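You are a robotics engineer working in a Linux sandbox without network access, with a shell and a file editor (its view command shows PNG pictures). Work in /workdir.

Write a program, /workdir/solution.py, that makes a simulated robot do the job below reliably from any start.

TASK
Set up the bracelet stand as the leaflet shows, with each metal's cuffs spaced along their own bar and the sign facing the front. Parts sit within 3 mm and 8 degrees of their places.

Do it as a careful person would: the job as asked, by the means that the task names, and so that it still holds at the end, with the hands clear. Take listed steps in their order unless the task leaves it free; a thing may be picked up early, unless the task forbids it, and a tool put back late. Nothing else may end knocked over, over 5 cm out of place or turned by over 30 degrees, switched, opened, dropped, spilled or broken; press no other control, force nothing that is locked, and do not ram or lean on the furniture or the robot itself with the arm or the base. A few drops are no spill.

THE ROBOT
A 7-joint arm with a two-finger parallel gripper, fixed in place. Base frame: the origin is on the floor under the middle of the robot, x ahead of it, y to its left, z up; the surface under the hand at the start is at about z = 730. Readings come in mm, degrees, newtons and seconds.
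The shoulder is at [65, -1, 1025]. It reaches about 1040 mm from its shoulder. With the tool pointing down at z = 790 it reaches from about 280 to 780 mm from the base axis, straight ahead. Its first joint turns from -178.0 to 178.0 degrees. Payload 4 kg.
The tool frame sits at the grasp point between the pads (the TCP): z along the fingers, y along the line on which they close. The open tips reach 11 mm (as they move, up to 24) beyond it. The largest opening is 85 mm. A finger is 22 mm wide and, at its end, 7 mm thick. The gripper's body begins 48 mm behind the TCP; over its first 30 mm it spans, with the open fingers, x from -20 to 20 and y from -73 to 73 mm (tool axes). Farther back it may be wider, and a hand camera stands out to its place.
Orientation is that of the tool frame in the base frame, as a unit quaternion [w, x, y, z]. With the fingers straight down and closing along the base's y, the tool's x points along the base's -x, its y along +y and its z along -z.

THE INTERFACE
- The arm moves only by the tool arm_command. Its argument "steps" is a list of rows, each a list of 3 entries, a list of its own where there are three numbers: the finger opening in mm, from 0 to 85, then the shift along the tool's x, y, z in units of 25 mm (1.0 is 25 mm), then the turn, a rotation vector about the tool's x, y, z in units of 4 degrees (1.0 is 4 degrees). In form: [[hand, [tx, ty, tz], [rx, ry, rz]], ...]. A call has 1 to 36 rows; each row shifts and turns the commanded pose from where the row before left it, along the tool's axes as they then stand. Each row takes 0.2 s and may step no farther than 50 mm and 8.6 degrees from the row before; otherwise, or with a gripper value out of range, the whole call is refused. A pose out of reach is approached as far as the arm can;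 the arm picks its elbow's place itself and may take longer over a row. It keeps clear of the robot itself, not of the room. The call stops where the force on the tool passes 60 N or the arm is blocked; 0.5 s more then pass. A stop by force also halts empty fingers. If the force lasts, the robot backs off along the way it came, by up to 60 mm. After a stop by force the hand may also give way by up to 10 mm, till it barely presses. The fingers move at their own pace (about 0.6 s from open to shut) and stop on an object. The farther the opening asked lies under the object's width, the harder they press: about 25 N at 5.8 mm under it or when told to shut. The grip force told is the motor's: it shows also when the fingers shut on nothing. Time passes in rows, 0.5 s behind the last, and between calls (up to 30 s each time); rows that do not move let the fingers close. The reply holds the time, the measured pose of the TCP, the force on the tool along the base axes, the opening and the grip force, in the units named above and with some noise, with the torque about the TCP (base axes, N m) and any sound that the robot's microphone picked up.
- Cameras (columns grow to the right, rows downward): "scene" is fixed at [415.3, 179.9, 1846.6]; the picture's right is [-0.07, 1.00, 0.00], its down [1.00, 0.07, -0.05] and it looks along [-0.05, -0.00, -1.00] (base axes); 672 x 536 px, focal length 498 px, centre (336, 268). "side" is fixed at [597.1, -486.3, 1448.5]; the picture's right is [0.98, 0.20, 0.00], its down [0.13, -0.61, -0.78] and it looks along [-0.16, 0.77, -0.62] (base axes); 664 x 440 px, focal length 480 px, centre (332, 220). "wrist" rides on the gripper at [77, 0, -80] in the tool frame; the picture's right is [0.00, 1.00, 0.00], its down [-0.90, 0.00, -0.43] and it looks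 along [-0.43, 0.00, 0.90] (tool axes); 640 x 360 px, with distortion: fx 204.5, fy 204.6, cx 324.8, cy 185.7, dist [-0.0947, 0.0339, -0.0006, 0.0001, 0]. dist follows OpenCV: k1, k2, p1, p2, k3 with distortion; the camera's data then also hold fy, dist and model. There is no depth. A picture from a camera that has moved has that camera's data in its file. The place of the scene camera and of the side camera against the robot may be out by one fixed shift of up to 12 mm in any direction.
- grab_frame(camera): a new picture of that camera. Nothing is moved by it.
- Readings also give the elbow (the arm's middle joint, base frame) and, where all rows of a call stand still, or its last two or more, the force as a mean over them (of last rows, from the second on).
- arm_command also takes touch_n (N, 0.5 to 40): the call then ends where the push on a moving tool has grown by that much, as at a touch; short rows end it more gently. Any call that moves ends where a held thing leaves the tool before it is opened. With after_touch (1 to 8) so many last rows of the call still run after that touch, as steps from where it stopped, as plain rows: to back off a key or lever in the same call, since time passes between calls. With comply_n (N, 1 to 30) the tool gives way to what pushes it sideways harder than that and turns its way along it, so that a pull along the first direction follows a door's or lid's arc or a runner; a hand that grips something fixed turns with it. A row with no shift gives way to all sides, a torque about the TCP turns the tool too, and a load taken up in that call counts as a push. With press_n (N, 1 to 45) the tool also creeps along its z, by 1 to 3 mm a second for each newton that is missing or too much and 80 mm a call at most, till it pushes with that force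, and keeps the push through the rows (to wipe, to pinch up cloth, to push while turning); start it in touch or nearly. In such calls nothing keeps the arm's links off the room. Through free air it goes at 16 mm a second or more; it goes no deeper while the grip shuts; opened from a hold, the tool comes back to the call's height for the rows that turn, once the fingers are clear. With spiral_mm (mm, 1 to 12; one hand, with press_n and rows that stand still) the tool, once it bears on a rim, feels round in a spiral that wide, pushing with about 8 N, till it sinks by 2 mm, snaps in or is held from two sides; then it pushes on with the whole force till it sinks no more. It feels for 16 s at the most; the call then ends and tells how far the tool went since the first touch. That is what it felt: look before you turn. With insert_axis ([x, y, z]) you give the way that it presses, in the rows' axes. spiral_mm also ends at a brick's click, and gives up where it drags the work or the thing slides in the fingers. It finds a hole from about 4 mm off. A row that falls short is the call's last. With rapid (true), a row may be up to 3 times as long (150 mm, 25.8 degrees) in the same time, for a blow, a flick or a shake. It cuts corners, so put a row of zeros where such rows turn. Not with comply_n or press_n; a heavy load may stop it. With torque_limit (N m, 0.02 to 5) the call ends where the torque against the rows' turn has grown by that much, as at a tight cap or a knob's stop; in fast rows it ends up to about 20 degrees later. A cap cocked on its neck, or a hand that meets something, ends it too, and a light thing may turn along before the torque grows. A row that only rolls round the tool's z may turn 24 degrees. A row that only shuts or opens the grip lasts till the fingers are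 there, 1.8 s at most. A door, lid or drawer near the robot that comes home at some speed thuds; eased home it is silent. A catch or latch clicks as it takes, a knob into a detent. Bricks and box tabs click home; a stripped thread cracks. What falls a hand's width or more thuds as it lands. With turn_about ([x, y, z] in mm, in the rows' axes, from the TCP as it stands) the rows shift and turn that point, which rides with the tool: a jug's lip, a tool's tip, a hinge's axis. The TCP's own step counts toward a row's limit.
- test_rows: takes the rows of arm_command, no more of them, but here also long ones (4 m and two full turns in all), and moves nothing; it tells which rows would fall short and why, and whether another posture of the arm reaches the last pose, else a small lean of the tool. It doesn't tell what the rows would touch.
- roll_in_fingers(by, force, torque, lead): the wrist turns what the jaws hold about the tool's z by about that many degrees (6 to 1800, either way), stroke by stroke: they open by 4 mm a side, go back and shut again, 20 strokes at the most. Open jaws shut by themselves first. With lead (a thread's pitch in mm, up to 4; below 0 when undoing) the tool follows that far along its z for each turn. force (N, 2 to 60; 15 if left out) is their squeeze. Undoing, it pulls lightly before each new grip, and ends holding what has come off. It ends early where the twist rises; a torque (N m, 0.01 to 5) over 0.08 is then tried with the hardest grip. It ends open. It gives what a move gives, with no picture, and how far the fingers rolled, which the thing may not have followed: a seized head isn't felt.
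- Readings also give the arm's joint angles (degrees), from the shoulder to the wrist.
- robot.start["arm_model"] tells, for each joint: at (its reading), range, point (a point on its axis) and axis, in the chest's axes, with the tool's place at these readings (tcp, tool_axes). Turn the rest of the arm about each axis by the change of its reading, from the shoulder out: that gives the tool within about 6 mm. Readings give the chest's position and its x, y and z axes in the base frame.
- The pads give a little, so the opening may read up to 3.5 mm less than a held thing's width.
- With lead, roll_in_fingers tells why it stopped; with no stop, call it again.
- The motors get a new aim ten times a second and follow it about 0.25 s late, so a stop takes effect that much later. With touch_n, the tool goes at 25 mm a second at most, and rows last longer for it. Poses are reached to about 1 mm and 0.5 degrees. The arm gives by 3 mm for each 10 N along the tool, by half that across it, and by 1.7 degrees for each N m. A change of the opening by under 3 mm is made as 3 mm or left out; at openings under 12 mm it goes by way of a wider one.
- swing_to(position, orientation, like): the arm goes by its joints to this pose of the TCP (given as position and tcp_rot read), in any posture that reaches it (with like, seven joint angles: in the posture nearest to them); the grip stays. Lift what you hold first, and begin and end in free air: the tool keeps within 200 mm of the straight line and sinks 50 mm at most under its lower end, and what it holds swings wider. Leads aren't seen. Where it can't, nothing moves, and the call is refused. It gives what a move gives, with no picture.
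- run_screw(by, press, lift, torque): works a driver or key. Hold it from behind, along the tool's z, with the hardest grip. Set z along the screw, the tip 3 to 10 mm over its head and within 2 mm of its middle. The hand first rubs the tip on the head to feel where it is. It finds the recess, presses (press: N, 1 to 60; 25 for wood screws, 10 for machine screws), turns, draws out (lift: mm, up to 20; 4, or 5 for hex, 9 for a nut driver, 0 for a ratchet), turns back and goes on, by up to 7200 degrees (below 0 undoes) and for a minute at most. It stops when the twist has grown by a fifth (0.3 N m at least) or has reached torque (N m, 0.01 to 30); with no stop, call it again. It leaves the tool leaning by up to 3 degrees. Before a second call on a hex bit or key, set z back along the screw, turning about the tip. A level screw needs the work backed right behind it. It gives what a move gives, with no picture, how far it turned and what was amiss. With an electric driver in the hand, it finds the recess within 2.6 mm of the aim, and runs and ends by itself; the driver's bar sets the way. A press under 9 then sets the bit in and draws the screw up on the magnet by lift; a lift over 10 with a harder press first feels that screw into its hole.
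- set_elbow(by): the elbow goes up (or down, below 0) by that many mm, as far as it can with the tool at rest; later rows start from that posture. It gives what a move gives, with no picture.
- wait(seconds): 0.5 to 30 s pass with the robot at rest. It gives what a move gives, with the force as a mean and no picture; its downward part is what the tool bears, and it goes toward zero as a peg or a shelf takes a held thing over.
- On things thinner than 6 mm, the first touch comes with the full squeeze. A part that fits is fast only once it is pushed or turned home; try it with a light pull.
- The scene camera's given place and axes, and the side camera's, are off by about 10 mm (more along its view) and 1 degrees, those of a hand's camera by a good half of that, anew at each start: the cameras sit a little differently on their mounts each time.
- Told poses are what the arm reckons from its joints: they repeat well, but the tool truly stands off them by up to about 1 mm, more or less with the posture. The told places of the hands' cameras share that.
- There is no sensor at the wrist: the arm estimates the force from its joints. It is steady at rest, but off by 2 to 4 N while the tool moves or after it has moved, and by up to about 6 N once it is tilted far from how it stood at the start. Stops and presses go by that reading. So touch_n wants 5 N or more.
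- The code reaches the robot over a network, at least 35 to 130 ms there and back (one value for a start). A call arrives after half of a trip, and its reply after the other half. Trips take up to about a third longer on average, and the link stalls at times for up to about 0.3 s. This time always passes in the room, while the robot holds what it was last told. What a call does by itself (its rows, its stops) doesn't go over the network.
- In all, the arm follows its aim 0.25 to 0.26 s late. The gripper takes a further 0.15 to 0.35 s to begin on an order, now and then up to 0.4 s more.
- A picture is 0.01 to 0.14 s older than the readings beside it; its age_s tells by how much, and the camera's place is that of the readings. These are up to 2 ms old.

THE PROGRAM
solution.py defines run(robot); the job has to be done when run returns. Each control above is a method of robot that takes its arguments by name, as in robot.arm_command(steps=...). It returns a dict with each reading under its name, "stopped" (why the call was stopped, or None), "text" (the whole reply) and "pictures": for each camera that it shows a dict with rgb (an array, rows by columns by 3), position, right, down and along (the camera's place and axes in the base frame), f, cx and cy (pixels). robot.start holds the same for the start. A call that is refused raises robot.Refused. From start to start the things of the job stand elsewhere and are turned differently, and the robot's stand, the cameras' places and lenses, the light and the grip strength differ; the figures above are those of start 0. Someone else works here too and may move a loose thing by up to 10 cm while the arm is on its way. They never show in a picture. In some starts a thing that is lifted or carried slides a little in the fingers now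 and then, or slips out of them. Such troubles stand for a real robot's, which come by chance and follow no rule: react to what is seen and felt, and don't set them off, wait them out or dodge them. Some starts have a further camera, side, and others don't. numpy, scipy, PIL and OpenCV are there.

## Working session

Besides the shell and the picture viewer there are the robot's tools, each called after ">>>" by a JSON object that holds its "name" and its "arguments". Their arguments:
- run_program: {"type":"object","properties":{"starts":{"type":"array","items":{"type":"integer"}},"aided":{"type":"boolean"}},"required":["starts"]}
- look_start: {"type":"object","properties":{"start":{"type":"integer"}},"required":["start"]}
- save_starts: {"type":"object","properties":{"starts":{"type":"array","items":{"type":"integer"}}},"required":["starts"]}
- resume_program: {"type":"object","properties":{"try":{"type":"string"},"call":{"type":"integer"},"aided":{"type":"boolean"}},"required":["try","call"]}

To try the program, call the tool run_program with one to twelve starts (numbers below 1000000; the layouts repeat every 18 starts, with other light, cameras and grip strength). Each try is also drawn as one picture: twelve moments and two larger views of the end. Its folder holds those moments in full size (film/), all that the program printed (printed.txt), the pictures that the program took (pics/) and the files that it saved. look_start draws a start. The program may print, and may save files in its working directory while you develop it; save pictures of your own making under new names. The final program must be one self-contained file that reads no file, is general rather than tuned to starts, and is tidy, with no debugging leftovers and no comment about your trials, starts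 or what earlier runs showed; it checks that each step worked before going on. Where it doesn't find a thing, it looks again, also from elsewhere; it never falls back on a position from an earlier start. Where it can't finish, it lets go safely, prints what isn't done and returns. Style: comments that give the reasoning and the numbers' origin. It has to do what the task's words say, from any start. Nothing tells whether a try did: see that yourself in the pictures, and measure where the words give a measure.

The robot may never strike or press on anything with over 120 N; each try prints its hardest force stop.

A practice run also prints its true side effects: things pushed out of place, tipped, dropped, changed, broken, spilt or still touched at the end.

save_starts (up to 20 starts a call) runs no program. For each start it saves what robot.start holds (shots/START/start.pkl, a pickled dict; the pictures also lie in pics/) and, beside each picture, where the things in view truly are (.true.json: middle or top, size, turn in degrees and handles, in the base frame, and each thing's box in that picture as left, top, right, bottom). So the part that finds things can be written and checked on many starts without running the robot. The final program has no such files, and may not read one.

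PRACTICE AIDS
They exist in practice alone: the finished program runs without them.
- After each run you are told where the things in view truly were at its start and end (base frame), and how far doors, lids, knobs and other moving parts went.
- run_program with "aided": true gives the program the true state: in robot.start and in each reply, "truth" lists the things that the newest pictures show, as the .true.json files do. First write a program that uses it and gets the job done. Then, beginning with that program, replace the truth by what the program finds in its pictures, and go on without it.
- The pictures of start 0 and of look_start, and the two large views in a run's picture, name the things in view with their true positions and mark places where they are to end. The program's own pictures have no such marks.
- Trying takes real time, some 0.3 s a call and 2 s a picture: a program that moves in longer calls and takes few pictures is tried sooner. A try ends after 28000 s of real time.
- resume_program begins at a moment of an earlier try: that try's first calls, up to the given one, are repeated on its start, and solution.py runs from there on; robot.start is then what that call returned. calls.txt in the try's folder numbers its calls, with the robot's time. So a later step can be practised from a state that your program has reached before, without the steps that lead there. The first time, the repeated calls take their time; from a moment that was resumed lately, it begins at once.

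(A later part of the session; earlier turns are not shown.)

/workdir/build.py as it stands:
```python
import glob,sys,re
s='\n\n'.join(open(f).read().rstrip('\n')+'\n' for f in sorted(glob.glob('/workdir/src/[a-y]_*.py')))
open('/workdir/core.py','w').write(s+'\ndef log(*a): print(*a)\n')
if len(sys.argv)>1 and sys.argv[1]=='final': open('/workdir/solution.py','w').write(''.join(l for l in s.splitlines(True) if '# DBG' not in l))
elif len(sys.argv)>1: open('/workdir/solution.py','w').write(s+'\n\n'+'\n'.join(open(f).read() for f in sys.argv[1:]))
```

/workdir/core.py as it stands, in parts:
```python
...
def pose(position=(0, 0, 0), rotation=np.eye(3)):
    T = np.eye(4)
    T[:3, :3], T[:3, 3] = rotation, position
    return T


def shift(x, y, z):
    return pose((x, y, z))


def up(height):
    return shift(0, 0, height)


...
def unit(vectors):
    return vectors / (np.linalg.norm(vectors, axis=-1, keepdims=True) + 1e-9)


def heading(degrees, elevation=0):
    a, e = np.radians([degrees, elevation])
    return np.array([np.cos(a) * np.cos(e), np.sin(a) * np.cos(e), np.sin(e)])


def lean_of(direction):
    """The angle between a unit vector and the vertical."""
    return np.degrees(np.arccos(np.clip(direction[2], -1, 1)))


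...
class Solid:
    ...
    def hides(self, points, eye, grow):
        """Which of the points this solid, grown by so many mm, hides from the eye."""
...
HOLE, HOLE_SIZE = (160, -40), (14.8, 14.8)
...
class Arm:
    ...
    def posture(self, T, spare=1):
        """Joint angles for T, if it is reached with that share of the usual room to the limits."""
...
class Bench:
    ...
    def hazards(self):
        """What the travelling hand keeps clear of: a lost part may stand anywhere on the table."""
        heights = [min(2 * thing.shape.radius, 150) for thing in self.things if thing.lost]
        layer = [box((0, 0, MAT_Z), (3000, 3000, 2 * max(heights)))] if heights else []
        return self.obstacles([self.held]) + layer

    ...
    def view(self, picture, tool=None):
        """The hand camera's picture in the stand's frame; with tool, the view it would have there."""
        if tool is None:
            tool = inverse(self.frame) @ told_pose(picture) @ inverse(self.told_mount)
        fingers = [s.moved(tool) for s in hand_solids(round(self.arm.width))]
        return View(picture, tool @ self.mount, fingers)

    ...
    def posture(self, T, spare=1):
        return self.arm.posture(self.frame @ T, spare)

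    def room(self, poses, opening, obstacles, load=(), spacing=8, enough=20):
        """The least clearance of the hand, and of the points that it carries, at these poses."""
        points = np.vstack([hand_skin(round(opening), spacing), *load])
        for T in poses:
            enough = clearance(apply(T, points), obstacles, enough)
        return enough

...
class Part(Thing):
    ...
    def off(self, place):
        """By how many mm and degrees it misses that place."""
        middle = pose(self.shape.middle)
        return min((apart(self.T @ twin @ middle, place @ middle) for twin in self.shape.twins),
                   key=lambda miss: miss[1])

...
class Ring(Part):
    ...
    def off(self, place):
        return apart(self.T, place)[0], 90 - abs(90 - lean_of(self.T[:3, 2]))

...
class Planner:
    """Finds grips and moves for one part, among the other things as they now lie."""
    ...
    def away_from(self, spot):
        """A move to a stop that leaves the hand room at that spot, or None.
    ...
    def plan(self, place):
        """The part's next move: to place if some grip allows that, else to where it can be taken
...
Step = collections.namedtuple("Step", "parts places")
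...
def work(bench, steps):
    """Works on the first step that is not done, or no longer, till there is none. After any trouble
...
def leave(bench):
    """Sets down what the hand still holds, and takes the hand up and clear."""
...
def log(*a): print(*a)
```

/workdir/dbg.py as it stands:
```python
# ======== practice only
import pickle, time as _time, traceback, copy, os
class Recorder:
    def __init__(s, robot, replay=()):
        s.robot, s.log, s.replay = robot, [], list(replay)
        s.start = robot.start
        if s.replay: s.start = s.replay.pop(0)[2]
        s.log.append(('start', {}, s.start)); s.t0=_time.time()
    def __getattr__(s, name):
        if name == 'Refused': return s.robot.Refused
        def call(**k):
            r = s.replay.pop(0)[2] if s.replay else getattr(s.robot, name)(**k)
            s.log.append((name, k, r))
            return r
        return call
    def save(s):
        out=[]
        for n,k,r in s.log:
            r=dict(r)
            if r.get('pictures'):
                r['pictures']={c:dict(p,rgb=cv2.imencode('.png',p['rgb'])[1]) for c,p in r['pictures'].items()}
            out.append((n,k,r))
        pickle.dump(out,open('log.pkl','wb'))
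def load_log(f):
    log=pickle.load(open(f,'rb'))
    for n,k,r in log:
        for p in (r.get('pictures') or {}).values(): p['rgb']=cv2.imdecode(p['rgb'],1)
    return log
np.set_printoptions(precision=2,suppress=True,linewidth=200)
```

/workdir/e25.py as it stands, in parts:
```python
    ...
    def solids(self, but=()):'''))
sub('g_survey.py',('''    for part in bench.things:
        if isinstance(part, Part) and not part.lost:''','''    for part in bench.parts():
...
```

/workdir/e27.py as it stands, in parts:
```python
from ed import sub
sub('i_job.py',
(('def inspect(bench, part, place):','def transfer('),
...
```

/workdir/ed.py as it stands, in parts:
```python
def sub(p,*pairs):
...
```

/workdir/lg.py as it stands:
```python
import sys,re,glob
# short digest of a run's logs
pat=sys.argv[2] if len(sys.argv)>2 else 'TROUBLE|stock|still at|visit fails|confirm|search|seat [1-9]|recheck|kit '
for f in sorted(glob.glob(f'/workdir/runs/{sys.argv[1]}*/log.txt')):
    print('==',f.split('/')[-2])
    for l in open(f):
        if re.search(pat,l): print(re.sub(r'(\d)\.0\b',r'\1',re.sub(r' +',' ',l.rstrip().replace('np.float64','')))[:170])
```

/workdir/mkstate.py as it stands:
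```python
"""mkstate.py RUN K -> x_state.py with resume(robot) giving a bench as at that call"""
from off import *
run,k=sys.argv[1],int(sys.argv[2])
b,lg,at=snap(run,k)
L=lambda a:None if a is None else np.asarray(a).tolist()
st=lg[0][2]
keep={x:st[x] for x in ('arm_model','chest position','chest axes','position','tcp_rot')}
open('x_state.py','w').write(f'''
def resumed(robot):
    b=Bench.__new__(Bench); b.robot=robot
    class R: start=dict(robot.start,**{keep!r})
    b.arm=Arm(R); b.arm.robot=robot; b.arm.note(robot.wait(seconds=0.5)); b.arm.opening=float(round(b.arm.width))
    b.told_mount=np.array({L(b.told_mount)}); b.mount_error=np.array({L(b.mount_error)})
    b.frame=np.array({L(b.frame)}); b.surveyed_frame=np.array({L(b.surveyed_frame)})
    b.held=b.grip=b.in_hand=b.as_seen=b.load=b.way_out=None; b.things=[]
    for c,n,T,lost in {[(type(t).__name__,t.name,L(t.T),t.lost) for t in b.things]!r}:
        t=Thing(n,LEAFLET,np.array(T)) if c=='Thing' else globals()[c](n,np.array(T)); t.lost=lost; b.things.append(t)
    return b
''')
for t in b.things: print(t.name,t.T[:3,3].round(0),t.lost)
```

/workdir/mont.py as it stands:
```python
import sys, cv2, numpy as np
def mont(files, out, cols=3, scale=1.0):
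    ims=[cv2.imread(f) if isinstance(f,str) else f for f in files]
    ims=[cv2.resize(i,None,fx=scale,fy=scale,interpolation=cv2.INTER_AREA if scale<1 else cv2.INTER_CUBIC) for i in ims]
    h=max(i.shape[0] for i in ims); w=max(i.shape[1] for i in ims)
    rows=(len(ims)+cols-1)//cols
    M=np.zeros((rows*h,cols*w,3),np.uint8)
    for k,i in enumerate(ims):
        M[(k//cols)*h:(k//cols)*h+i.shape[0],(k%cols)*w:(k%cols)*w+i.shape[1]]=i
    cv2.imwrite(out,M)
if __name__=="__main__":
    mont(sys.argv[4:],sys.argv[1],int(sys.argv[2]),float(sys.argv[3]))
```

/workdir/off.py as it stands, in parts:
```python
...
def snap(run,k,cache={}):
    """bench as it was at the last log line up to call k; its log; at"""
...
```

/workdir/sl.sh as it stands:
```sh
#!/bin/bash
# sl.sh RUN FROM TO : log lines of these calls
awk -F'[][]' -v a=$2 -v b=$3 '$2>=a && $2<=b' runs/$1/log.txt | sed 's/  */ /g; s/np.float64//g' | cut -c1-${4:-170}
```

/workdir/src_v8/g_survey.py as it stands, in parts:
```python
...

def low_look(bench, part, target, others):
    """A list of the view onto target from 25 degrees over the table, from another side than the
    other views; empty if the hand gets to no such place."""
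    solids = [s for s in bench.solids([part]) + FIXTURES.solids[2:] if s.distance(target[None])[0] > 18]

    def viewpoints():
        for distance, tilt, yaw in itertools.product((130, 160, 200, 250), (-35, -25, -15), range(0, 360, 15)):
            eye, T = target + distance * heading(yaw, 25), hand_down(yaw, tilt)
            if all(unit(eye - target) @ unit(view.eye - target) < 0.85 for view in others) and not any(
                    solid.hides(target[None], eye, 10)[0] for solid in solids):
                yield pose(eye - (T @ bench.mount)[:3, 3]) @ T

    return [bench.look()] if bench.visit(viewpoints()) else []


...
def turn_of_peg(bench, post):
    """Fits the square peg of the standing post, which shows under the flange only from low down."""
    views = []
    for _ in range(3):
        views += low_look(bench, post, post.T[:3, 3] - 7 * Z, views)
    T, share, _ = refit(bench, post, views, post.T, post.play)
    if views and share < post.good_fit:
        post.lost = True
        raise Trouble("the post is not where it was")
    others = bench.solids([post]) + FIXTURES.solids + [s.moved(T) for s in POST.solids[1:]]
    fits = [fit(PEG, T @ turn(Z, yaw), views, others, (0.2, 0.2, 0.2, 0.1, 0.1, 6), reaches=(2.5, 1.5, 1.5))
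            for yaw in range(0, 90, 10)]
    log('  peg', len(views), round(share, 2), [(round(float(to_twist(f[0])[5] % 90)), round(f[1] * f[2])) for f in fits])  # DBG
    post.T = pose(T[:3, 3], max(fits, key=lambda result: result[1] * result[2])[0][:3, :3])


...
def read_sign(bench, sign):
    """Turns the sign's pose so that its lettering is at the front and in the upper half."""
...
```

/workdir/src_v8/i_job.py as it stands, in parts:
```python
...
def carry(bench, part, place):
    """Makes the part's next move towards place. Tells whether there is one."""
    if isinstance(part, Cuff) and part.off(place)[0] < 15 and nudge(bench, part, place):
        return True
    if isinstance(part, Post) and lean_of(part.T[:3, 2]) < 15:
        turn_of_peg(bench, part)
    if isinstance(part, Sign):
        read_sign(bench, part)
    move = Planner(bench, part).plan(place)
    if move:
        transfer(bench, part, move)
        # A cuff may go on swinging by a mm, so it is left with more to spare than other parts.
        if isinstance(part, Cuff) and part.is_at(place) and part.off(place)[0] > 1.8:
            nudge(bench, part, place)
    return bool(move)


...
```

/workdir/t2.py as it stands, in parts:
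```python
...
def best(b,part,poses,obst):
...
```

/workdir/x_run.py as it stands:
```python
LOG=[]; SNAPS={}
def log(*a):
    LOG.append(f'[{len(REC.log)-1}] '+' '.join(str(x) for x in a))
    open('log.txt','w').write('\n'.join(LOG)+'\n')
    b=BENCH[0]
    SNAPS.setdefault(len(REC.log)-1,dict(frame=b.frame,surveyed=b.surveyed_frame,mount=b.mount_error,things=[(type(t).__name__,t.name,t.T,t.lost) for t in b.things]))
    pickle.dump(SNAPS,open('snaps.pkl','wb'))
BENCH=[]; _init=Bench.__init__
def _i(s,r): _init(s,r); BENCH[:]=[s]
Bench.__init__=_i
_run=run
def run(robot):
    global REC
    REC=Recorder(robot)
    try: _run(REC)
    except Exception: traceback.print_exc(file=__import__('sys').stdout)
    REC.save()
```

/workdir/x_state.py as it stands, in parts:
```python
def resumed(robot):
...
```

```bash
cd /workdir && cat > e28.py <<'EOF'
from ed import sub
sub('g_survey.py',
('''    """Fits the square peg of the standing post, which shows under the flange only from low down."""
''','''    """Fits the square peg of the standing post, which shows under the flange only from low down.

    Tells whether its turn is beyond doubt: from one side alone, a square turned to the left looks
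    much like one turned to the right.
    """
'''),
('''    post.T = pose(T[:3, 3], max(fits, key=lambda result: result[1] * result[2])[0][:3, :3])
''','''    best, share, seen = max(fits, key=lambda result: result[1] * result[2])
    post.T = pose(T[:3, 3], best[:3, :3])
    rivals = [result for result in fits if post.off(result[0])[1] > 20]
    return len(views) > 1 and all(rival[1] * rival[2] < 0.85 * share * seen for rival in rivals)
'''))
sub('i_job.py',
('''    if isinstance(part, Post) and lean_of(part.T[:3, 2]) < 15:
        turn_of_peg(bench, part)
    if isinstance(part, Sign):
        read_sign(bench, part)
    move = Planner(bench, part).plan(place)
''','''    move = None
    if isinstance(part, Post) and lean_of(part.T[:3, 2]) < 15 and not turn_of_peg(bench, part):
        move = Planner(bench, part).away_from(part.T[:3, 3])         # in the open, the peg shows all round
    if isinstance(part, Sign):
        read_sign(bench, part)
    move = move or Planner(bench, part).plan(place)
'''))
EOF
cat ed.py; python3 e28.py; python3 build.py; sed -n '/^def post_shape/,/^def ring_shape/p' src/b_kit.py; grep -n "PEG\b" src/b_kit.py
cat > t60.py <<'EOF'
from off import *
import re
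for run in sys.argv[1:]:
    ks=[int(l[1:].split(']')[0]) for l in open(f'runs/{run}/log.txt') if '  peg ' in l]
    if not ks: continue
    b,lg,at=snap(run,ks[0])
    post=[t for t in b.things if t.name=='post'][0]
    def nviews():
        class V: pass
        def visit(vs):
            obstacles=b.hazards()
            for T in vs:
                if b.posture(T,spare=1.5) is not None and b.room([up(h)@T for h in (0,40,80)],85,obstacles)>15:
                    b._T=T; return True
            return False
        def look():
            v=V(); v.eye=(b._T@b.mount)[:3,3]; return v
        b.visit,b.look=visit,look
        views=[]
        for _ in range(3): views+=low_look(b,post,post.T[:3,3]-7*Z,views)
        return [(round(np.linalg.norm(v.eye-post.T[:3,3])),round(np.degrees(np.arctan2(*(v.eye-post.T[:3,3])[1::-1])))) for v in views]
    n0=nviews(); p0=post.T[:3,3].round()
    m=Planner(b,post).away_from(post.T[:3,3])
    if m:
        post.T=m.place
        print(run,p0,n0,'->',m.place[:3,3].round(),round(m.room,1),nviews(), Planner(b,post).away_from(post.T[:3,3]) is None)
    else: print(run,p0,n0,'no move')
EOF
OMP_NUM_THREADS=1 python3 t60.py $(ls runs | grep -E '^02[69]_')
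```

```text
def sub(p,*pairs):
    p='/workdir/src/'+p; s=open(p).read()
    for a,b in pairs:
        if isinstance(a,tuple):
            i=s.index(a[0]); j=s.index(a[1],i) if a[1] else len(s); s=s[:i]+b+s[j:]
        else:
            assert a in s,(p,a); s=s.replace(a,b)
    open(p,'w').write(s)
def post_shape():
    profile = [(0, 0), (14.6, 0), (14.6, FLANGE_TOP), (8.3, FLANGE_TOP), (8.3, 40), (2, 62), (0, 62)]
    return Shape([lathe_edges(profile), PEG.edges],
                 [*PEG.solids, cylinder((0, 0, 5), 14.6, 10), cylinder((0, 0, 25), 8.3, 30),
                  cylinder((0, 0, 45), 5.4, 10), cylinder((0, 0, 56), 2, 12)],
                 [turn(Z, angle) for angle in (0, 90, 180, 270)])


def ring_shape():
60:    return Shape([lathe_edges(profile), PEG.edges],
61:                 [*PEG.solids, cylinder((0, 0, 5), 14.6, 10), cylinder((0, 0, 25), 8.3, 30),
99:PEG = box_shape((0, 0, -PEG_DEPTH / 2), (13.8, 13.8, PEG_DEPTH), 1.2)
026_start101 [-196.  218.  -14.] [(157, 150), (157, -165), (157, -15)] no move
026_start102 [-53. 175.  -5.] [(127, 15), (127, 135), (157, 180)] -> [-190.  150.   -5.] 4.5 [(127, 15), (127, 60), (127, 105)] True
026_start103 [ 80. 164.  -5.] [(127, 15), (127, 135), (127, 60)] -> [-210.   60.   -5.] 4.9 [(127, 75), (127, 120), (127, 165)] True
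026_start104 [217. 226. -14.] [(127, 165), (247, -90)] -> [-210.   10.   -5.] 4.4 [(127, 90), (127, 135), (127, 180)] True
026_start105 [ 61. 214. -14.] [(127, 0), (157, 165)] -> [-210.  150.   -5.] 4.9 [(127, 15), (127, 120), (127, 165)] True
026_start106 [ 119. -151.  -14.] [(127, -60), (157, 0), (197, 45)] -> [-210.  100.   -5.] 4.7 [(127, 60), (127, 105), (127, 150)] True
029_start107 [156. 142.  -5.] [(127, 105), (157, 150), (247, -60)] -> [-210.  100.   -5.] 4.9 [(127, 45), (127, 90), (127, 135)] True
029_start108 [236. 168.  -5.] [(127, 150)] -> [-210.   40.   -5.] 4.9 [(127, 90), (127, 135), (127, 180)] True
029_start109 [  18. -151.  -14.] [(157, -45), (197, -165), (247, 0)] -> [-210.   10.   -5.] 4.6 [(127, 90), (127, 135), (127, 180)] True
029_start110 [213. 160.  -5.] [(127, 150)] -> [-210.   50.   -5.] 4.6 [(127, 75), (127, 120), (127, 165)] True
029_start111 [ 12. 162.  -5.] [] -> [-210.   10.   -5.] 4.9 [(127, 150), (127, -165), (157, -120)] True
029_start112 [ 177. -153.  -14.] [(127, -60), (157, -15), (247, -165)] -> [-210.   10.   -5.] 4.8 [(127, 75), (127, 135), (127, 180)] True
029_start113 [-16. 169.  -5.] [(157, 15), (157, 165)] -> [-210.  110.   -5.] 4.9 [(157, 45), (157, 105), (157, 150)] True
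029_start114 [236. 161.  -5.] [(127, 150)] -> [-210.  140.   -5.] 4.5 [(127, 15), (127, 120), (127, 165)] True
```

```bash
cd /workdir && cat > e29.py <<'EOF'
from ed import sub
sub('g_survey.py',
('''def low_look(bench, part, target, others):
    """A list of the view onto target from 25 degrees over the table, from another side than the
    other views; empty if the hand gets to no such place."""
''','''def low_look(bench, part, target, others, spread=32):
    """A list of the view onto target from 25 degrees over the table, and at least spread degrees
    from the other views; empty if the hand gets to no such place."""
'''),
('''            if all(unit(eye - target) @ unit(view.eye - target) < 0.85 for view in others) and not any(
                    solid.hides(target[None], eye, 10)[0] for solid in solids):
''','''            alike = (heading(yaw, 25) @ unit(view.eye - target) > np.cos(np.radians(spread)) for view in others)
            if not any(alike) and not any(solid.hides(target[None], eye, 10)[0] for solid in solids):
'''),
('''    Tells whether its turn is beyond doubt: from one side alone, a square turned to the left looks
    much like one turned to the right.
''','''    Tells whether its turn is beyond doubt. From one side alone, or from sides 45 degrees apart, a
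    square turned to the left looks much like one turned to the right.
'''),
('post.T[:3, 3] - 7 * Z, views)','post.T[:3, 3] - 7 * Z, views, spread=46)'))
EOF
python3 e29.py; python3 build.py; sed -i 's/-7\*Z,views)/-7*Z,views,46)/' t60.py; OMP_NUM_THREADS=1 python3 t60.py $(ls runs | grep -E '^02[69]_'); python3 build.py dbg.py x_run.py;  python3 names.py | grep -v "unused local"
```

```text
026_start101 [-196.  218.  -14.] [(157, 150), (157, -150), (157, -15)] no move
026_start102 [-53. 175.  -5.] [(127, 15), (127, 135), (247, -165)] -> [-190.  150.   -5.] 4.5 [(127, 15), (127, 75), (127, 135)] True
026_start103 [ 80. 164.  -5.] [(127, 15), (127, 135), (247, -45)] -> [-210.   60.   -5.] 4.9 [(127, 75), (127, 135), (127, -165)] True
026_start104 [217. 226. -14.] [(127, 165), (247, -90)] -> [-210.   10.   -5.] 4.4 [(127, 90), (127, 150), (127, -150)] True
026_start105 [ 61. 214. -14.] [(127, 0), (157, 165)] -> [-210.  150.   -5.] 4.9 [(127, 15), (127, 120), (127, 180)] True
026_start106 [ 119. -151.  -14.] [(127, -60), (157, 0)] -> [-210.  100.   -5.] 4.7 [(127, 60), (127, 120), (127, 180)] True
029_start107 [156. 142.  -5.] [(127, 105), (247, 165), (247, -60)] -> [-210.  100.   -5.] 4.9 [(127, 45), (127, 105), (127, 165)] True
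029_start108 [236. 168.  -5.] [(127, 150)] -> [-210.   40.   -5.] 4.9 [(127, 90), (127, 150), (127, -150)] True
029_start109 [  18. -151.  -14.] [(157, -45), (197, -165)] -> [-210.   10.   -5.] 4.6 [(127, 90), (127, 150), (127, -150)] True
029_start110 [213. 160.  -5.] [(127, 150)] -> [-210.   50.   -5.] 4.6 [(127, 75), (127, 135), (127, -165)] True
029_start111 [ 12. 162.  -5.] [] -> [-210.   10.   -5.] 4.9 [(127, 150), (127, -150)] True
029_start112 [ 177. -153.  -14.] [(127, -60), (247, 0), (247, -165)] -> [-210.   10.   -5.] 4.8 [(127, 75), (127, 135), (127, -165)] True
029_start113 [-16. 169.  -5.] [(157, 15), (157, 165)] -> [-210.  110.   -5.] 4.9 [(157, 45), (157, 105), (157, 165)] True
029_start114 [236. 161.  -5.] [(127, 150)] -> [-210.  140.   -5.] 4.5 [(127, 15), (127, 120), (127, 180)] True
unused globals ['run']
unused methods []
stored never loaded []
```

```bash
cd /workdir && python3 lg.py 029 2>&1 | cut -c1-200 | head -90
```

```text
== 029_start107
[18] search post (0,) [(156, 142, 19, 0.46), (-90, 178, 17, 0.15), (48, -147, 9, 0.09), (-200, -164, 10, 0.07)]
[25] confirm post [156.15 142.24 -5. 0. -0. 82.37] 0.84 0.45 3 0
[25] search ring (0,) [(-92, 178, -14, 0.57), (49, -150, -23, 0.38), (357, 389, -22, 0.13), (162, 138, -22, 0.11)]
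[36] confirm ring [-91.84 178.38 -13.8 -0. 0. 0.73] 0.72 0.45 3 -0
[36] search ring (0,) [(49, -150, -23, 0.38), (357, 389, -22, 0.13), (-216, -178, -19, 0.11), (162, 138, -22, 0.11)]
[44] confirm ring [ 49.95 -150.25 -22.8 -0. -0. -2.54] 0.72 0.52 3 -0
[157] TROUBLE the bar slipped out of the fingers [-278.96 84.6 158.89] 335.1
[168] stock 0.84 [ 0.11 -0.14 -0.85 -0.09 -0.07 -0.14]
[168] still at bar [(-279, 57, -5, 0.55)]
[177] confirm bar [-279.23 57.57 -6.1 3.02 -3.03 -90.03] 0.85 0.53 3 -0.1
[177] recheck copper cuff [382.87 130.06 17.46] 0.35 77
[289] TROUBLE the brass cuff slipped out of the fingers [287.45 4.45 73.74] 579.4
[300] stock 0.87 [-0.16 0.25 0.72 0.03 -0.02 0.12]
[300] still at brass cuff [(285, 30, 20, 0.47)]
[312] confirm brass cuff [ 285.42 29.82 17.68 0.84 -12.37 -164.81] 0.83 0.38 3 0.3
[340] TROUBLE the brass cuff has shifted in the fingers [334.15 103.25 95.28] 686.2
[354] stock 0.88 [0.06 0.1 0.41 0.02 0.06 0.01]
[354] still at brass cuff [(335, 131, 20, 0.47), (335, 116, 33, 0.11)]
[366] confirm brass cuff [335.39 130.65 17.28 -11.83 -0.03 -1.9 ] 0.81 0.43 3 0.2
== 029_start108
[17] search post (0,) [(236, 168, 20, 0.5), (-131, 284, 21, 0.17), (67, 180, 19, 0.09), (117, -153, 12, 0.07)]
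[28] confirm post [236. 168.11 -5. -0. -0. 62.4 ] 0.84 0.47 3 0
[28] search ring (0,) [(66, 180, -14, 0.56), (128, -154, -23, 0.3), (-145, 285, -6, 0.18), (91, -125, 2, 0.07)]
[38] confirm ring [ 65.99 179.3 -13.8 0. 0. -0.69] 0.72 0.48 3 -0
[38] search ring (0,) [(128, -154, -23, 0.3), (-145, 285, -6, 0.18), (91, -125, 2, 0.07), (188, 88, -19, 0.06)]
[50] confirm ring [ 128.9 -154.23 -22.8 -0. 0. 4.47] 0.78 0.55 3 -0
[164] TROUBLE the bar slipped out of the fingers [ 25.7 63.78 182.65] 348.8
[175] stock 0.77 [-0.26 0.5 -0.1 -0.01 -0.03 -0.02]
[175] still at bar [(-278, 60, -6, 0), (-258, 60, 4, 0)]
[175] still at bar [(6, 55, 113, 0.11), (15, 79, 125, 0.1)]
[175] search bar (90, 84) [(37, 283, 3, 0.22), (-36, 282, -5, 0.15), (74, 271, -14, 0.11), (-96, 275, 1, 0.09)]
[175] search bar (78, 71, 64) [(28, 285, -2, 0.22), (2, 268, 12, 0.15), (-39, 264, 12, 0.15), (84, 256, 1, 0.1)]
[175] search bar (56, 48, 40, 30, 20) [(-66, 59, 101, 0.53), (-71, 61, 126, 0.2), (-27, 57, 78, 0.13), (-86, 60, 80, 0.1)]
[184] confirm bar [ -66.95 59.28 101.08 -28.78 -115.96 -41.14] 0.88 0.52 3 0.5
[412] seat 1 True [ 0.95 0.01 11.94] [-0.6, 3.3, -1.3] [20.5, 36.3, 6.5, 105.7, -6.7, 38.6, -51.1]
[418] seat 2 True [ 0.4 -0.47 11.55] [-2.3, 0.7, -0.7] [21.6, 36.3, 8.3, 105.8, -8.6, 38.6, -57]
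[423] seat 3 False [0.93 1.29 8.39] [-4.9, -0.6, 14.9] [21.8, 36.3, 8, 105.7, -7.7, 38.5, -54.4]
[428] seat 4 False [ 0.33 0.5 10.82] [-4.5, -1.6, 18.6] [22, 36.4, 7.7, 105.7, -6.5, 38.5, -47.8]
[434] seat 5 True [ 0.54 0.22 11.2 ] [-1.1, 0.8, -1.1] [24.2, 36.2, 11.2, 106.3, -10.2, 38, -60.3]
[440] seat 6 False [ 0.04 0.13 10.4 ] [-6.2, -0.7, 19.9] [20.5, 36.1, 5.6, 106.2, -4.8, 37.5, -45.4]
[445] seat 7 False [ 1.61 0.72 10.81] [-2.2, 0.2, 20.8] [25.4, 36.5, 12.6, 105.9, -10.7, 38.6, -64.3]
[446] TROUBLE the post does not go into its place [160.4 -40.94 70.54] 874.5
[462] stock 0.83 [ 0.57 0.47 0.3 0.05 -0.02 0.01]
[462] still at post [(236, 165, 20, 0.49)]
[473] confirm post [235.91 164.97 -5. -0. 0. 39.08] 0.81 0.47 3 0
== 029_start109
[17] search post (0,) [(18, -151, 11, 0.45), (-12, -105, 38, 0.11), (244, -89, 13, 0.09), (364, 288, 36, 0.07)]
[26] confirm post [ 18.14 -150.74 -14. -0. -0. 56.52] 0.76 0.45 3 0
[26] search ring (0,) [(273, 212, -24, 0.44), (237, -92, -14, 0.38), (249, -88, 11, 0.2), (209, -82, 1, 0.17)]
[38] confirm ring [274.08 210.69 -22.8 -0. 0. -1.98] 0.62 0.42 3 -0
[38] search ring (0,) [(237, -92, -14, 0.38), (249, -88, 11, 0.2), (209, -82, 1, 0.17), (377, 298, 1, 0.14)]
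[50] confirm ring [238.97 -91.96 -13.8 0. 0. 0.6 ] 0.72 0.45 3 -0
[68] seat 1 False [-0.09 2.62 11.69] [-3.1, 0.9, 17.7] [13.3, 32.9, -8.1, 99.6, -3.2, 34.8, 27.9]
[73] seat 2 False [0.29 0.86 6.11] [-2.2, -0.5, 8.6] [16.4, 35, -6.1, 95.3, -0.2, 40.9, 24.1]
[78] seat 3 False [0.36 2.47 5.43] [0.5, 0.7, 8.4] [14.8, 34.2, -7.1, 97.8, -1.7, 37.2, 26.1]
== 029_start110
[18] kit cuff [382.55 30.1 17.37 0.07 0.49 -0.37] 0.67
[18] search post (0,) [(213, 160, 20, 0.51), (-121, 285, 11, 0.19), (-3, 153, 20, 0.15), (316, 93, 7, 0.13)]
[25] confirm post [212.6 160.1 -5. 0. 0. 101.74] 0.8 0.41 3 0
[25] search ring (0,) [(315, 90, -9, 0.65), (-9, 156, -15, 0.54), (298, 90, 14, 0.22), (12, 270, -16, 0.12)]
[37] confirm ring [313.94 90.38 -13.8 0. 0. 0.82] 0.52 0.42 3 -0
[37] search ring (0,) [(-9, 156, -15, 0.54), (315, 90, -9, 0.18), (-100, 283, -20, 0.15), (-75, 279, -19, 0.14)]
[50] confirm ring [ -7.97 156.2 -13.8 -0. -0. 1.25] 0.66 0.5 3 -0
[386] seat 1 True [-0.65 -0.9 13.85] [2.1, 0.1, 0.8] [25.5, 36.3, 12.9, 106.9, -11.9, 37.7, -46.9]
[392] seat 2 True [ 0.83 0.63 13.95] [0.4, -0.8, 3.6] [26.4, 36.6, 14.6, 106.6, -13.8, 38, -53.1]
[398] seat 3 True [-0.88 -0.63 13.86] [0.8, -1.9, 2.3] [25.9, 36.5, 13.7, 106.7, -13, 38.2, -49.5]
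[404] seat 4 True [-0.44 0.6 16.42] [-0.4, -0.6, 1.9] [25.7, 36.4, 13.1, 106.8, -12.2, 37.7, -42.5]
[410] seat 5 True [ 0.41 -0.62 13.28] [-0.6, -0.7, 2.5] [27.8, 36.6, 16.6, 106.9, -15.4, 38.1, -55.5]
[416] seat 6 True [ 0.68 0.77 13.25] [1.3, -0.3, 2.6] [23.9, 36.4, 10.7, 106.4, -9.6, 37.6, -40.8]
[422] seat 7 True [ 0. 0.87 11.97] [0.5, 1, 1.6] [28.4, 37, 17.1, 106.6, -15.7, 38.4, -59.5]
[423] TROUBLE the post does not go into its place [160.13 -41.09 77.03] 797.3
[437] stock 0.84 [-0.11 0.94 -0. 0.03 -0.03 -0.02]
[437] still at post [(213, 159, 20, 0.45)]
[445] confirm post [212.54 158.88 -5. 0. 0. 29.74] 0.8 0.41 3 0
[557] recheck aluminium cuff [-53.85 61.28 105.92] 0.38 224
== 029_start111
[18] kit sign [-237.32 -100.36 -18.77 -1.83 -0.49 -2.63] 0.52
[27] stock 0.94 [-0.38 0.04 -0.03 -0. 0.04 -0.1 ]
[27] still at sign [(-237, -102, 3, 0.73), (-247, -117, 18, 0.16)]
[34] confirm sign [-237.1 -101.34 -17.7 0. 0.25 -0.03] 0.94 0.71 3 -4.5
[34] search post (0,) [(12, 162, 20, 0.49), (-132, 271, 12, 0.12), (-32, 131, 19, 0.11), (126, 172, 21, 0.09)]
[45] confirm post [ 11.81 162.19 -5. 0. 0. 116.26] 0.75 0.42 3 0
[45] search ring (0,) [(-35, 131, -14, 0.61), (127, 175, -16, 0.43), (-338, 148, -24, 0.11), (355, 388, -24, 0.11)]
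[56] confirm ring [-34.06 131.24 -13.8 0. 0. -2.06] 0.79 0.54 3 -0
[56] search ring (0,) [(127, 175, -16, 0.43), (-338, 148, -24, 0.11), (355, 388, -24, 0.11), (292, 110, -22, 0.11)]
[69] confirm ring [128.03 175.22 -13.8 -0. 0. -2.9 ] 0.73 0.51 3 -0
[112] seat 1 True [ 0.33 0.35 10.55] [-1.4, 0, 0.4] [54.1, 35.1, 5.6, 92.7, -3.8, 43.7, -2.2]
[117] seat 2 False [0.59 3.4 8.52] [1.3, 1, 12.1] [53.2, 37.6, 4.6, 87.8, -3.2, 49.3, -2.8]
[122] seat 3 False [ 0.01 -0.08 1.31] [0.7, -1.6, 3.5] [53.8, 35.1, 4.9, 95.2, -3.1, 39.4, -2.9]
```

```bash
cd /workdir && ./sl.sh 029_start109 50 100 170; grep -c "" runs/029_start109/log.txt; for r in runs/026_* runs/029_*; do echo $r $(grep -E "seat [1-7]" $r/log.txt | cut -d']' -f1 | tr -d '[' | tr '\n' ' '); done; grep -h "inspect" runs/029_*/log.txt | grep -v -E "cuff|ring" | awk '{print}' | cut -c1-140 | grep -E "sign|post"
```

```text
[50] confirm ring [238.97 -91.96 -13.8 0. 0. 0.6 ] 0.72 0.45 3 -0.0
[50] metals [[0.55, 0.53], [0.52, 0.51], [0.52, 0.51], [0.27, 0.72], [0.27, 0.71], [0.26, 0.69], [0.13, 0.22], [0.12, 0.19], [0.11, 0.19], [0.2, 0.34], [-0.03, 0.62]]
[50] plan side 4.8 9 1 [100. 0. 0. 0. 0. 0.]
[53] side at [-329.08 70.15 -5.85 0.03 0.23 -0.04] moved [ 0.29 0.2 -0.22 0.06 0.07 -0.03] 0.77
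[55] down False [-0.41 -0.63 -0.3 -0.06 0.18 0.21] [-1.0, 0.7, 1.9] [69.3, 43.3, 0.0, 80.4, 5.4, 47.0, -28.0]
[57] in hand [-0.09 0.24 0.21 -0.06 -0.24 -0.03] 0.91 79 9.2
[59] in hand [-0.15 0.14 0.31 0.04 -0.12 0.17] 0.91 79 8.9
[61] in hand [-0.02 0.13 0.04 0.05 -0.06 0.16] 0.82 79 8.9
[63] seat 0 False [-0.12 4.15 6.53] [3.4, 3.2, 9.5] [17.2, 34.7, -4.5, 95.8, -2.6, 40.0, 26.1]
[66] in hand [ 0.12 0.16 0.09 -0.01 -1.82 0.12] 0.84 79 8.9
[66] slid [ 0.22 -0.08 -0.12 0.06 -1.58 0.15]
[68] seat 1 False [-0.09 2.62 11.69] [-3.1, 0.9, 17.7] [13.3, 32.9, -8.1, 99.6, -3.2, 34.8, 27.9]
[71] in hand [-0.32 0.4 0.87 0.16 0.1 0.27] 0.78 79 8.9
[73] seat 2 False [0.29 0.86 6.11] [-2.2, -0.5, 8.6] [16.4, 35.0, -6.1, 95.3, -0.2, 40.9, 24.1]
[76] in hand [-0.21 0.45 0.85 0.12 -0.27 0.16] 0.78 79 8.9
[78] seat 3 False [0.36 2.47 5.43] [0.5, 0.7, 8.4] [14.8, 34.2, -7.1, 97.8, -1.7, 37.2, 26.1]
[96] inspect side [ 0.01 -3.7 8.65 -5.1 0.07 0.06] 0.89 927 0.42 [0.4 0.89 0.82 0.72 0.89 0.87]
[99] inspect side [ 0.14 -3.62 8.72 -5.07 -0.03 0.04] 0.89 1169 0.42 [0.36 0.89 0.48 0.39 0.89 0.88]
176
runs/026_start101 563
runs/026_start102
runs/026_start103
runs/026_start104
runs/026_start105 156
runs/026_start106
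runs/029_start107
runs/029_start108 412 418 423 428 434 440 445
runs/029_start109 68 73 78
runs/029_start110 386 392 398 404 410 416 422
runs/029_start111 112 117 122 456 462 468 474 480 486 491 545 551 556 561 567 573 578 632 638 643 649 655 661 666 716 722 727 732
runs/029_start112 486
runs/029_start113
runs/029_start114
[483]   inspect post [ 0.1  -0.35  0.64 -0.09  0.22 -0.01] 0.8 463 0.8 [0.81 0.81 0.81 0.81 0.8  0.8 ]
[564]   inspect sign [-0.12  0.19  0.22  0.03 -0.03 -0.21] 0.97 387 0.97 [0.97 0.95 0.91 0.63 0.97 0.62]
[508]   inspect post [-0.2   0.04  0.47  0.24 -0.07  0.06] 0.82 457 0.82 [0.83 0.81 0.82 0.81 0.83 0.78]
[578]   inspect sign [ 0.27  0.28 -0.26  0.1   0.22  0.12] 0.95 475 0.95 [0.94 0.5  0.93 0.91 0.95 0.58]
[437]   inspect post [ 0.09  0.16  0.46 -0.2  -0.17  0.13] 0.77 462 0.77 [0.76 0.73 0.76 0.73 0.77 0.76]
[508]   inspect sign [-0.32 -0.31 -0.04 -0.59  0.09  0.02] 0.81 489 0.81 [0.8  0.77 0.79 0.58 0.81 0.63]
[477]   inspect post [-0.4   0.56  0.72 -0.02  0.18  0.  ] 0.77 465 0.77 [0.77 0.73 0.77 0.74 0.77 0.77]
[550]   inspect sign [ 0.2   0.24  0.2   0.18  0.18 -0.12] 0.98 441 0.98 [0.98 0.95 0.96 0.97 0.98 0.61]
[747]   inspect post [ 0.46  1.44  0.76 -0.18  0.08  0.04] 0.77 464 0.77 [0.76 0.75 0.75 0.76 0.76 0.5 ]
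[825]   inspect sign [0.56 0.4  0.76 0.81 0.02 0.16] 0.95 370 0.95 [0.95 0.9  0.5  0.56 0.95 0.66]
[423]   inspect post [-0.12 -0.18  0.55 -0.03 -0.1   0.  ] 0.84 466 0.84 [0.83 0.82 0.81 0.85 0.84 0.5 ]
[502]   inspect sign [0.56 0.45 0.03 0.16 0.08 0.07] 0.98 434 0.98 [0.71 0.55 0.53 0.57 0.98 0.61]
[473]   inspect post [ 0.04 -0.08  0.43  0.14  0.01  0.02] 0.83 469 0.83 [0.81 0.81 0.8  0.83 0.83 0.83]
[550]   inspect sign [-0.42  0.03  0.85  0.23  0.15 -0.23] 0.96 380 0.96 [0.96 0.9  0.72 0.63 0.96 0.63]
[404]   inspect post [ 0.09  0.35  0.66 -0.11 -0.13 -0.03] 0.82 465 0.82 [0.82 0.82 0.81 0.81 0.82 0.44]
[478]   inspect sign [ 0.02  0.49  0.28 -0.11  0.14 -0.11] 0.93 380 0.93 [0.92 0.9  0.88 0.91 0.94 0.38]
```

```bash
cd /workdir && ./sl.sh 029_start109 100 150 170; grep survey runs/029_start109/log.txt; cat t59.py; cat pic.py; OMP_NUM_THREADS=1 python3 t59.py 029_start109 59 82 | cut -c1-200
```

```text
[103] inspect side [ 0.13 -3.71 8.7 -5.11 -0.01 0.08] 0.88 1327 0.41 [0.32 0.88 0.82 0.42 0.88 0.88]
[103] plan side 4.9 9 1 [100. 0. 0. 0. 0. 0.]
[106] side at [100.08 -3.83 8.53 -5.03 0.02 0.05] moved [-0.05 -0.1 -0.18 0.08 0.03 -0.03] 0.87
[108] down False [ 0.2 -0.78 -0.2 -0.18 -0.01 0.09] [-0.9, 0.9, 0.4] [24.6, 43.1, 1.2, 77.3, 1.1, 64.2, 20.8]
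[110] in hand [ 0.01 0.15 0.26 -0.1 -0.03 -0.03] 0.87 95 8.9
[112] in hand [-0.02 0.18 0.28 -0.02 -0.02 0.04] 0.88 95 8.9
[114] in hand [-0.06 0.23 0.41 -0.07 -0.13 0.06] 0.85 97 8.9
[116] seat 0 False [-0.18 0.06 0.87] [-0.8, -0.4, 1.4] [23.9, 40.1, 2.0, 84.5, -1.4, 55.6, 23.3]
[127] inspect side [-0.08 0.47 1.04 0. -0. -0.15] 0.9 925 0.9 [0.67 0.89 0.89 0.88 0.9 0.52]
[127] plan side 4.9 9 1 [-100. 0. 0. 0. 0. 0.]
[131] side at [-376.6 70.14 -5.1 0.05 0.02 0.02] moved [-0.32 -0.3 0.22 -0.12 0.23 0.5 ] 0.75
[133] down False [ 0.44 0.17 0.66 -0.02 -0.16 -0.27] [-1.5, -0.5, 2.6] [72.2, 52.5, 2.6, 59.6, -2.4, 68.0, -24.3]
[135] in hand [-0.05 0.44 0.61 0.18 0.3 0.22] 0.92 96 9.2
[137] in hand [-0.1 0.46 0.85 0.17 0.38 0.2 ] 0.88 97 8.9
[139] in hand [-0.13 0.36 0.88 0.13 0.42 0.21] 0.83 96 8.9
[141] seat 0 False [0.57 0.69 1.54] [-0.5, 0.1, 2.3] [46.6, 35.8, 3.1, 93.4, -2.8, 50.8, 2.8]
[17] survey 0.96 [468.86 267.62 757.37   0.12   0.12 -44.97] [ 0.62 12.68 -5.92 -0.08  0.03 -0.41]
from off import *
run=sys.argv[1]
for k in range(int(sys.argv[2]),int(sys.argv[3])+1):
    b,lg,at=snap(run,int(sys.argv[2])); n,a,r=lg[k]
    if n=='grab_frame':
        pic=r['pictures']['wrist']; b.frame=b.surveyed_frame
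        for n2,a2,r2 in lg[:k+1][::-1]:
            if 'gripper_width' in r2: b.arm.note(r2); break
        T,sh,seen=fit(FIXTURES,np.eye(4),[b.view(pic)],b.solids(),(20,20,.5,.1,.1,3),np.eye(4),(14,12,9,6,4,2.5,1.5))
        print(k,'pic',to_twist(T)[[0,1,5]],round(sh,2),seen)
    else:
        b.arm.note(r); T=b.tool
        print(k,n,len(a.get('steps',[])),T[:3,3].round(0),'lean',round(lean_of_hand(T)),r['ft_force'],r['gripper_width'],np.round(r['joint angles']),(r['stopped'] or '')[:40],[l for l in r['text'].split('\n') if 'sound' in l])
import sys,pickle,cv2,numpy as np
from mont import mont
ims=[]
for a in sys.argv[2:]:
    run,ks=a.split(':'); l=pickle.load(open(f'runs/{run}/log.pkl','rb'))
    for k in map(int,ks.split(',')):
        while l[k][0]!='grab_frame': k+=1
        im=cv2.imdecode(list(l[k][2]['pictures'].values())[0]['rgb'],1)[...,::-1].copy()
        cv2.putText(im,f'{run[-7:]} {k}',(4,16),0,0.5,(0,255,255),1); ims.append(im)
n=int(sys.argv[1])
while len(ims)%n: ims.append(ims[0]*0)
cv2.imwrite('v/pic.png',np.vstack([np.hstack(ims[k:k+n]) for k in range(0,len(ims),n)]))
59 pic [-0.51 -0.21  0.04] 0.91 453
60 arm_command 18 [111.   6. 145.] lean 14 [-1.4, -0.1, -2.0] 8.9 [  7.  33. -12.  93.  -7.  46.  33.]  []
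61 pic [-0.19 -0.51  0.01] 0.85 647
62 arm_command 3 [111.   5. 122.] lean 14 [-0.5, 0.1, 0.5] 8.9 [  8.  34. -10.  95.  -9.  43.  35.]  []
63 arm_command 17 [100.  12. 107.] lean 11 [3.4, 3.2, 9.5] 8.9 [17. 35. -4. 96. -3. 40. 26.]  []
64 arm_command 4 [100.   8. 139.] lean 10 [-0.6, -1.2, -1.1] 8.9 [17. 32. -5. 94. -2. 46. 26.]  []
65 arm_command 3 [ 90.  11. 143.] lean 11 [0.0, -0.3, -1.2] 8.9 [25. 30. -0. 95.  3. 44. 18.]  []
66 pic [-0.23 -0.51  0.04] 0.83 693
67 arm_command 3 [ 91.  12. 118.] lean 12 [-1.2, 0.4, 1.8] 8.9 [25. 32. -0. 99.  4. 38. 18.]  []
68 arm_command 16 [100.  10. 112.] lean 14 [-3.1, 0.9, 17.7] 9.2 [ 13.  33.  -8. 100.  -3.  35.  28.]  []
69 arm_command 4 [100.   8. 131.] lean 14 [-0.7, 0.3, -1.5] 8.9 [14. 31. -8. 98. -3. 39. 27.]  []
70 arm_command 3 [ 90.   4. 142.] lean 14 [-0.5, -0.4, -0.4] 8.9 [ 22.  28.  -3. 101.   3.  37.  19.]  []
71 pic [0.03 0.07 0.03] 0.84 716
72 arm_command 3 [ 91.   5. 119.] lean 14 [0.4, -0.6, 0.8] 8.9 [ 22.  30.  -2. 102.   4.  34.  19.]  []
73 arm_command 16 [101.  10. 106.] lean 10 [-2.2, -0.5, 8.6] 8.9 [16. 35. -6. 95. -0. 41. 24.]  []
74 arm_command 4 [100.   8. 138.] lean 10 [-0.6, -0.2, -0.7] 8.9 [16. 32. -6. 93. -0. 46. 24.]  []
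75 arm_command 3 [111.  13. 143.] lean 11 [-1.0, 0.6, -0.1] 8.9 [ 10.  35. -10.  87.  -5.  54.  30.]  []
76 pic [-0.05 -0.37  0.02] 0.85 631
77 arm_command 3 [110.  12. 120.] lean 10 [-0.8, 0.4, 1.6] 8.9 [11. 37. -9. 89. -5. 50. 30.]  []
78 arm_command 17 [101.  10. 105.] lean 12 [0.5, 0.7, 8.4] 8.9 [15. 34. -7. 98. -2. 37. 26.]  []
79 arm_command 1 [100.  10. 105.] lean 12 [0.2, -0.3, 0.8] 22.4 [15. 34. -7. 98. -2. 37. 26.]  []
80 arm_command 7 [100.   8. 173.] lean 12 [-1.6, 0.3, 0.0] 22.4 [14. 28. -8. 93. -2. 48. 26.]  []
81 pic [-0.25 -0.2  -0.  ] 0.83 739
82 arm_command 2 [101.   8. 191.] lean 12 [-0.9, 0.5, -0.1] 22.4 [14. 27. -8. 91. -2. 50. 26.]  []
```

```bash
cd /workdir && OMP_NUM_THREADS=1 python3 mkstate.py 029_start111 399 && cat > x_post.py <<'EOF'
def run(robot):
    b=resumed(robot); BENCH[:]=[b]
    post=[t for t in b.things if t.name=='post'][0]; place=shift(*HOLE,0)
    work(b,[Step([post],[place])]); leave(b)
    print('\n'.join(l[:150] for l in LOG))
EOF
python3 build.py dbg.py x_state.py x_post.py x_run.py; sed -n 395,402p runs/029_start111/calls.txt | cut -c1-100
```

```text
side [100.  -0.   1.] False
side [-100.    0.    1.] False
bar [  0. -62.  62.] False
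bar [ 0.  0. 92.] False
bar [ -1.  62. 122.] False
copper cuff [-56. -62.  46.] False
aluminium cuff [-56.  61. 106.] False
brass cuff [-55.  -0.  76.] False
brass cuff [-0. -1. 76.] False
copper cuff [  0. -62.  46.] False
aluminium cuff [ -1.  62. 106.] False
aluminium cuff [ 55.  61. 106.] False
brass cuff [56.  0. 76.] False
copper cuff [ 56. -61.  46.] False
sign [-237. -101.  -18.] False
leaflet [ 43. 284. -22.] False
post [ 12. 162.  -5.] False
brass ring [-34. 131. -14.] False
silver ring [128. 175. -14.] False
395 708.3 s grab_frame
396 709.7 s arm_command
397 710.9 s arm_command
398 712.8 s arm_command
399 712.9 s grab_frame
400 719.0 s arm_command
401 721.2 s arm_command
402 722.5 s arm_command
```

>>> {"name": "resume_program", "arguments": {"try": "029_start111", "call": 399}}

```text
start 111: the program ran to its end; ended at 927 s after 103 calls; force stops 0; side effects: none; picture: runs/030_start111/film.png
truly, at the start (base frame, mm): stepped side middle [252.0, 654.0, 811.0], turned -45.0 degrees; stepped side middle [286.0, 620.0, 811.0], turned -45.0 degrees; velvet bar middle [316.0, 576.0, 751.0], turned 45.0 degrees; velvet bar middle [355.0, 537.0, 751.0], turned 45.0 degrees; velvet bar middle [394.0, 499.0, 751.0], turned 45.0 degrees; copper cuff middle [728.0, 122.0, 776.0], turned -45.0 degrees; copper cuff middle [623.0, 86.0, 776.0], turned -45.0 degrees; copper cuff middle [832.0, 159.0, 776.0], turned -45.0 degrees; brass cuff middle [691.0, 18.0, 776.0], turned -45.0 degrees; brass cuff middle [694.0, 156.0, 776.0], turned -45.0 degrees; brass cuff middle [798.0, 193.0, 776.0], turned -45.0 degrees; aluminium cuff middle [764.0, 227.0, 776.0], turned -45.0 degrees; aluminium cuff middle [762.0, 88.0, 776.0], turned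 -45.0 degrees; aluminium cuff middle [657.0, 52.0, 776.0], turned -45.0 degrees; shop sign middle [230.0, 433.0, 760.0], turned -45.0 degrees; ring post middle [593.0, 444.0, 776.0], turned 62.0 degrees
truly, at the end (base frame, mm): stepped side middle [399.0, 409.0, 816.0], turned -45.0 degrees; stepped side middle [540.0, 267.0, 816.0], turned -45.0 degrees; velvet bar middle [513.0, 383.0, 878.0], turned -45.0 degrees; velvet bar middle [470.0, 338.0, 848.0], turned -45.0 degrees; velvet bar middle [426.0, 294.0, 818.0], turned -45.0 degrees; copper cuff middle [426.0, 294.0, 805.0], turned -45.0 degrees; copper cuff middle [387.0, 334.0, 805.0], turned -45.0 degrees; copper cuff middle [466.0, 255.0, 805.0], turned -46.0 degrees; brass cuff middle [430.0, 377.0, 835.0], turned -45.0 degrees; brass cuff middle [469.0, 338.0, 835.0], turned -45.0 degrees; brass cuff middle [510.0, 300.0, 835.0], turned -45.0 degrees; aluminium cuff middle [552.0, 343.0, 865.0], turned -45.0 degrees; aluminium cuff middle [513.0, 383.0, 865.0], turned -45.0 degrees; aluminium cuff middle [474.0, 421.0, 865.0], turned -45.0 degrees; shop sign middle [230.0, 433.0, 760.0], turned -45.0 degrees; ring post middle [555.0, 197.0, 782.0], turned -135.0 degrees
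Trouble: the post slipped out of the fingers.
[1]   peg 0 0.0 [(26, 0), (36, 0), (46, 0), (56, 0), (66, 0), (76, 0), (86, 0), (6, 0), (16, 0)]
[1] plan post 4.9 16.6 1 [-210.   10.   -5.    0.    0.   90.]
[5] post at [ 11.98 161.59  -4.83   0.15   0.15 116.26] moved [-0.62  0.12  0.17  0.17 -0.04 -0.  ] 0.82
[7]   down False [ 1.03 -0.19 -1.3  -0.05 -0.34  0.46] [-0.4, -0.7, 1.6] [36.3, 69.2, -13.2, 35.5, 12.5, 76.4, 26.7]
[9]   in hand [ 0.08 -0.    0.11 -0.01  0.53 -0.01] 0.61 84 16.3
[10] TROUBLE the post slipped out of the fingers [ 12.69 161.42  90.63] 732.2
[20]   stock 0.84 [ 0.06  0.37 -0.07 -0.06 -0.08  0.04]
[20]   still at post [(12.0, 161.0, 20.0, 0.47)]
[34]   confirm post [ 12.54 160.46  -5.     0.    -0.    57.06] 0.76 0.4 3 -0.1
[34]   peg 0 0.0 [(57, 0), (67, 0), (77, 0), (87, 0), (7, 0), (17, 0), (27, 0), (37, 0), (47, 0)]
[34] plan post 4.9 16.6 1 [-210.   10.   -5.    0.    0.  180.]
[38] post at [ 12.19 160.26  -4.79   0.36  -0.15 147.06] moved [ 0.18  0.36  0.21 -0.03 -0.29 -0.  ] 0.8
[40]   down False [-0.14  0.38 -0.53 -0.2   0.22  0.02] [0.2, 0.0, 1.7] [39.4, 67.2, -0.5, 38.9, 0.3, 73.5, 12.0]
[42]   in hand [ 0.02  0.17 -0.11  0.07  0.17 -0.  ] 0.7 81 16.3
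[44]   in hand [ 0.06  0.22 -0.16  0.08  0.27  0.  ] 0.64 81 16.3
[48]   in hand [ 0.03  0.29 -0.14  0.03  0.12 -0.  ] 0.6 81 16.3
[50]   seat 0 False [-0.04  0.09 -0.25] [-0.7, 1.3, 1.7] [57.3, 49.6, -7.3, 79.8, 7.1, 51.0, 18.3]
[62]   inspect post [-0.15 -0.29 -0.04 -0.1  -0.38  0.02] 0.81 501 0.81 [0.71 0.75 0.76 0.76 0.81 0.4 ]
[70]   peg 2 0.59 [(89, 24), (3, 25), (22, 11), (29, 10), (53, 51), (55, 53), (57, 46), (65, 41), (74, 28)]
[70] plan post 4.5 16.6 1 [160. -40.   0.   0.   0.   0.]
[75] post at [-209.91    9.88   -4.76   -0.41    0.08 -125.45] moved [ 0.17 -0.22 -0.03  0.08  0.05 -0.  ] 0.92
[77]   down False [-0.12  0.3  -0.05  0.16  0.1  -0.04] [0.1, 1.2, 1.6] [51.5, 51.2, -17.9, 79.1, 17.2, 52.5, 115.7]
[79]   in hand [ 0.11  0.59 -0.11  0.25  0.51 -0.  ] 0.73 86 16.3
[81]   in hand [ 0.08  0.48 -0.21  0.31  0.39 -0.01] 0.76 86 16.3
[86]   in hand [ 0.02  0.43 -0.27  0.22  0.34 -0.  ] 0.7 86 16.3
[88]   seat 0 False [0.25 0.27 0.31] [0.5, -1.6, 0.3] [37.3, 47.6, 27.1, 87.7, -25.7, 50.9, -46.8]
[102]   inspect post [-0.04  0.4   0.69 -0.08 -0.05  0.  ] 0.81 467 0.81 [0.8  0.82 0.8  0.79 0.81 0.8 ]
```

```bash
cd /workdir && python3 build.py dbg.py x_run.py
```

```text
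(no output)
```

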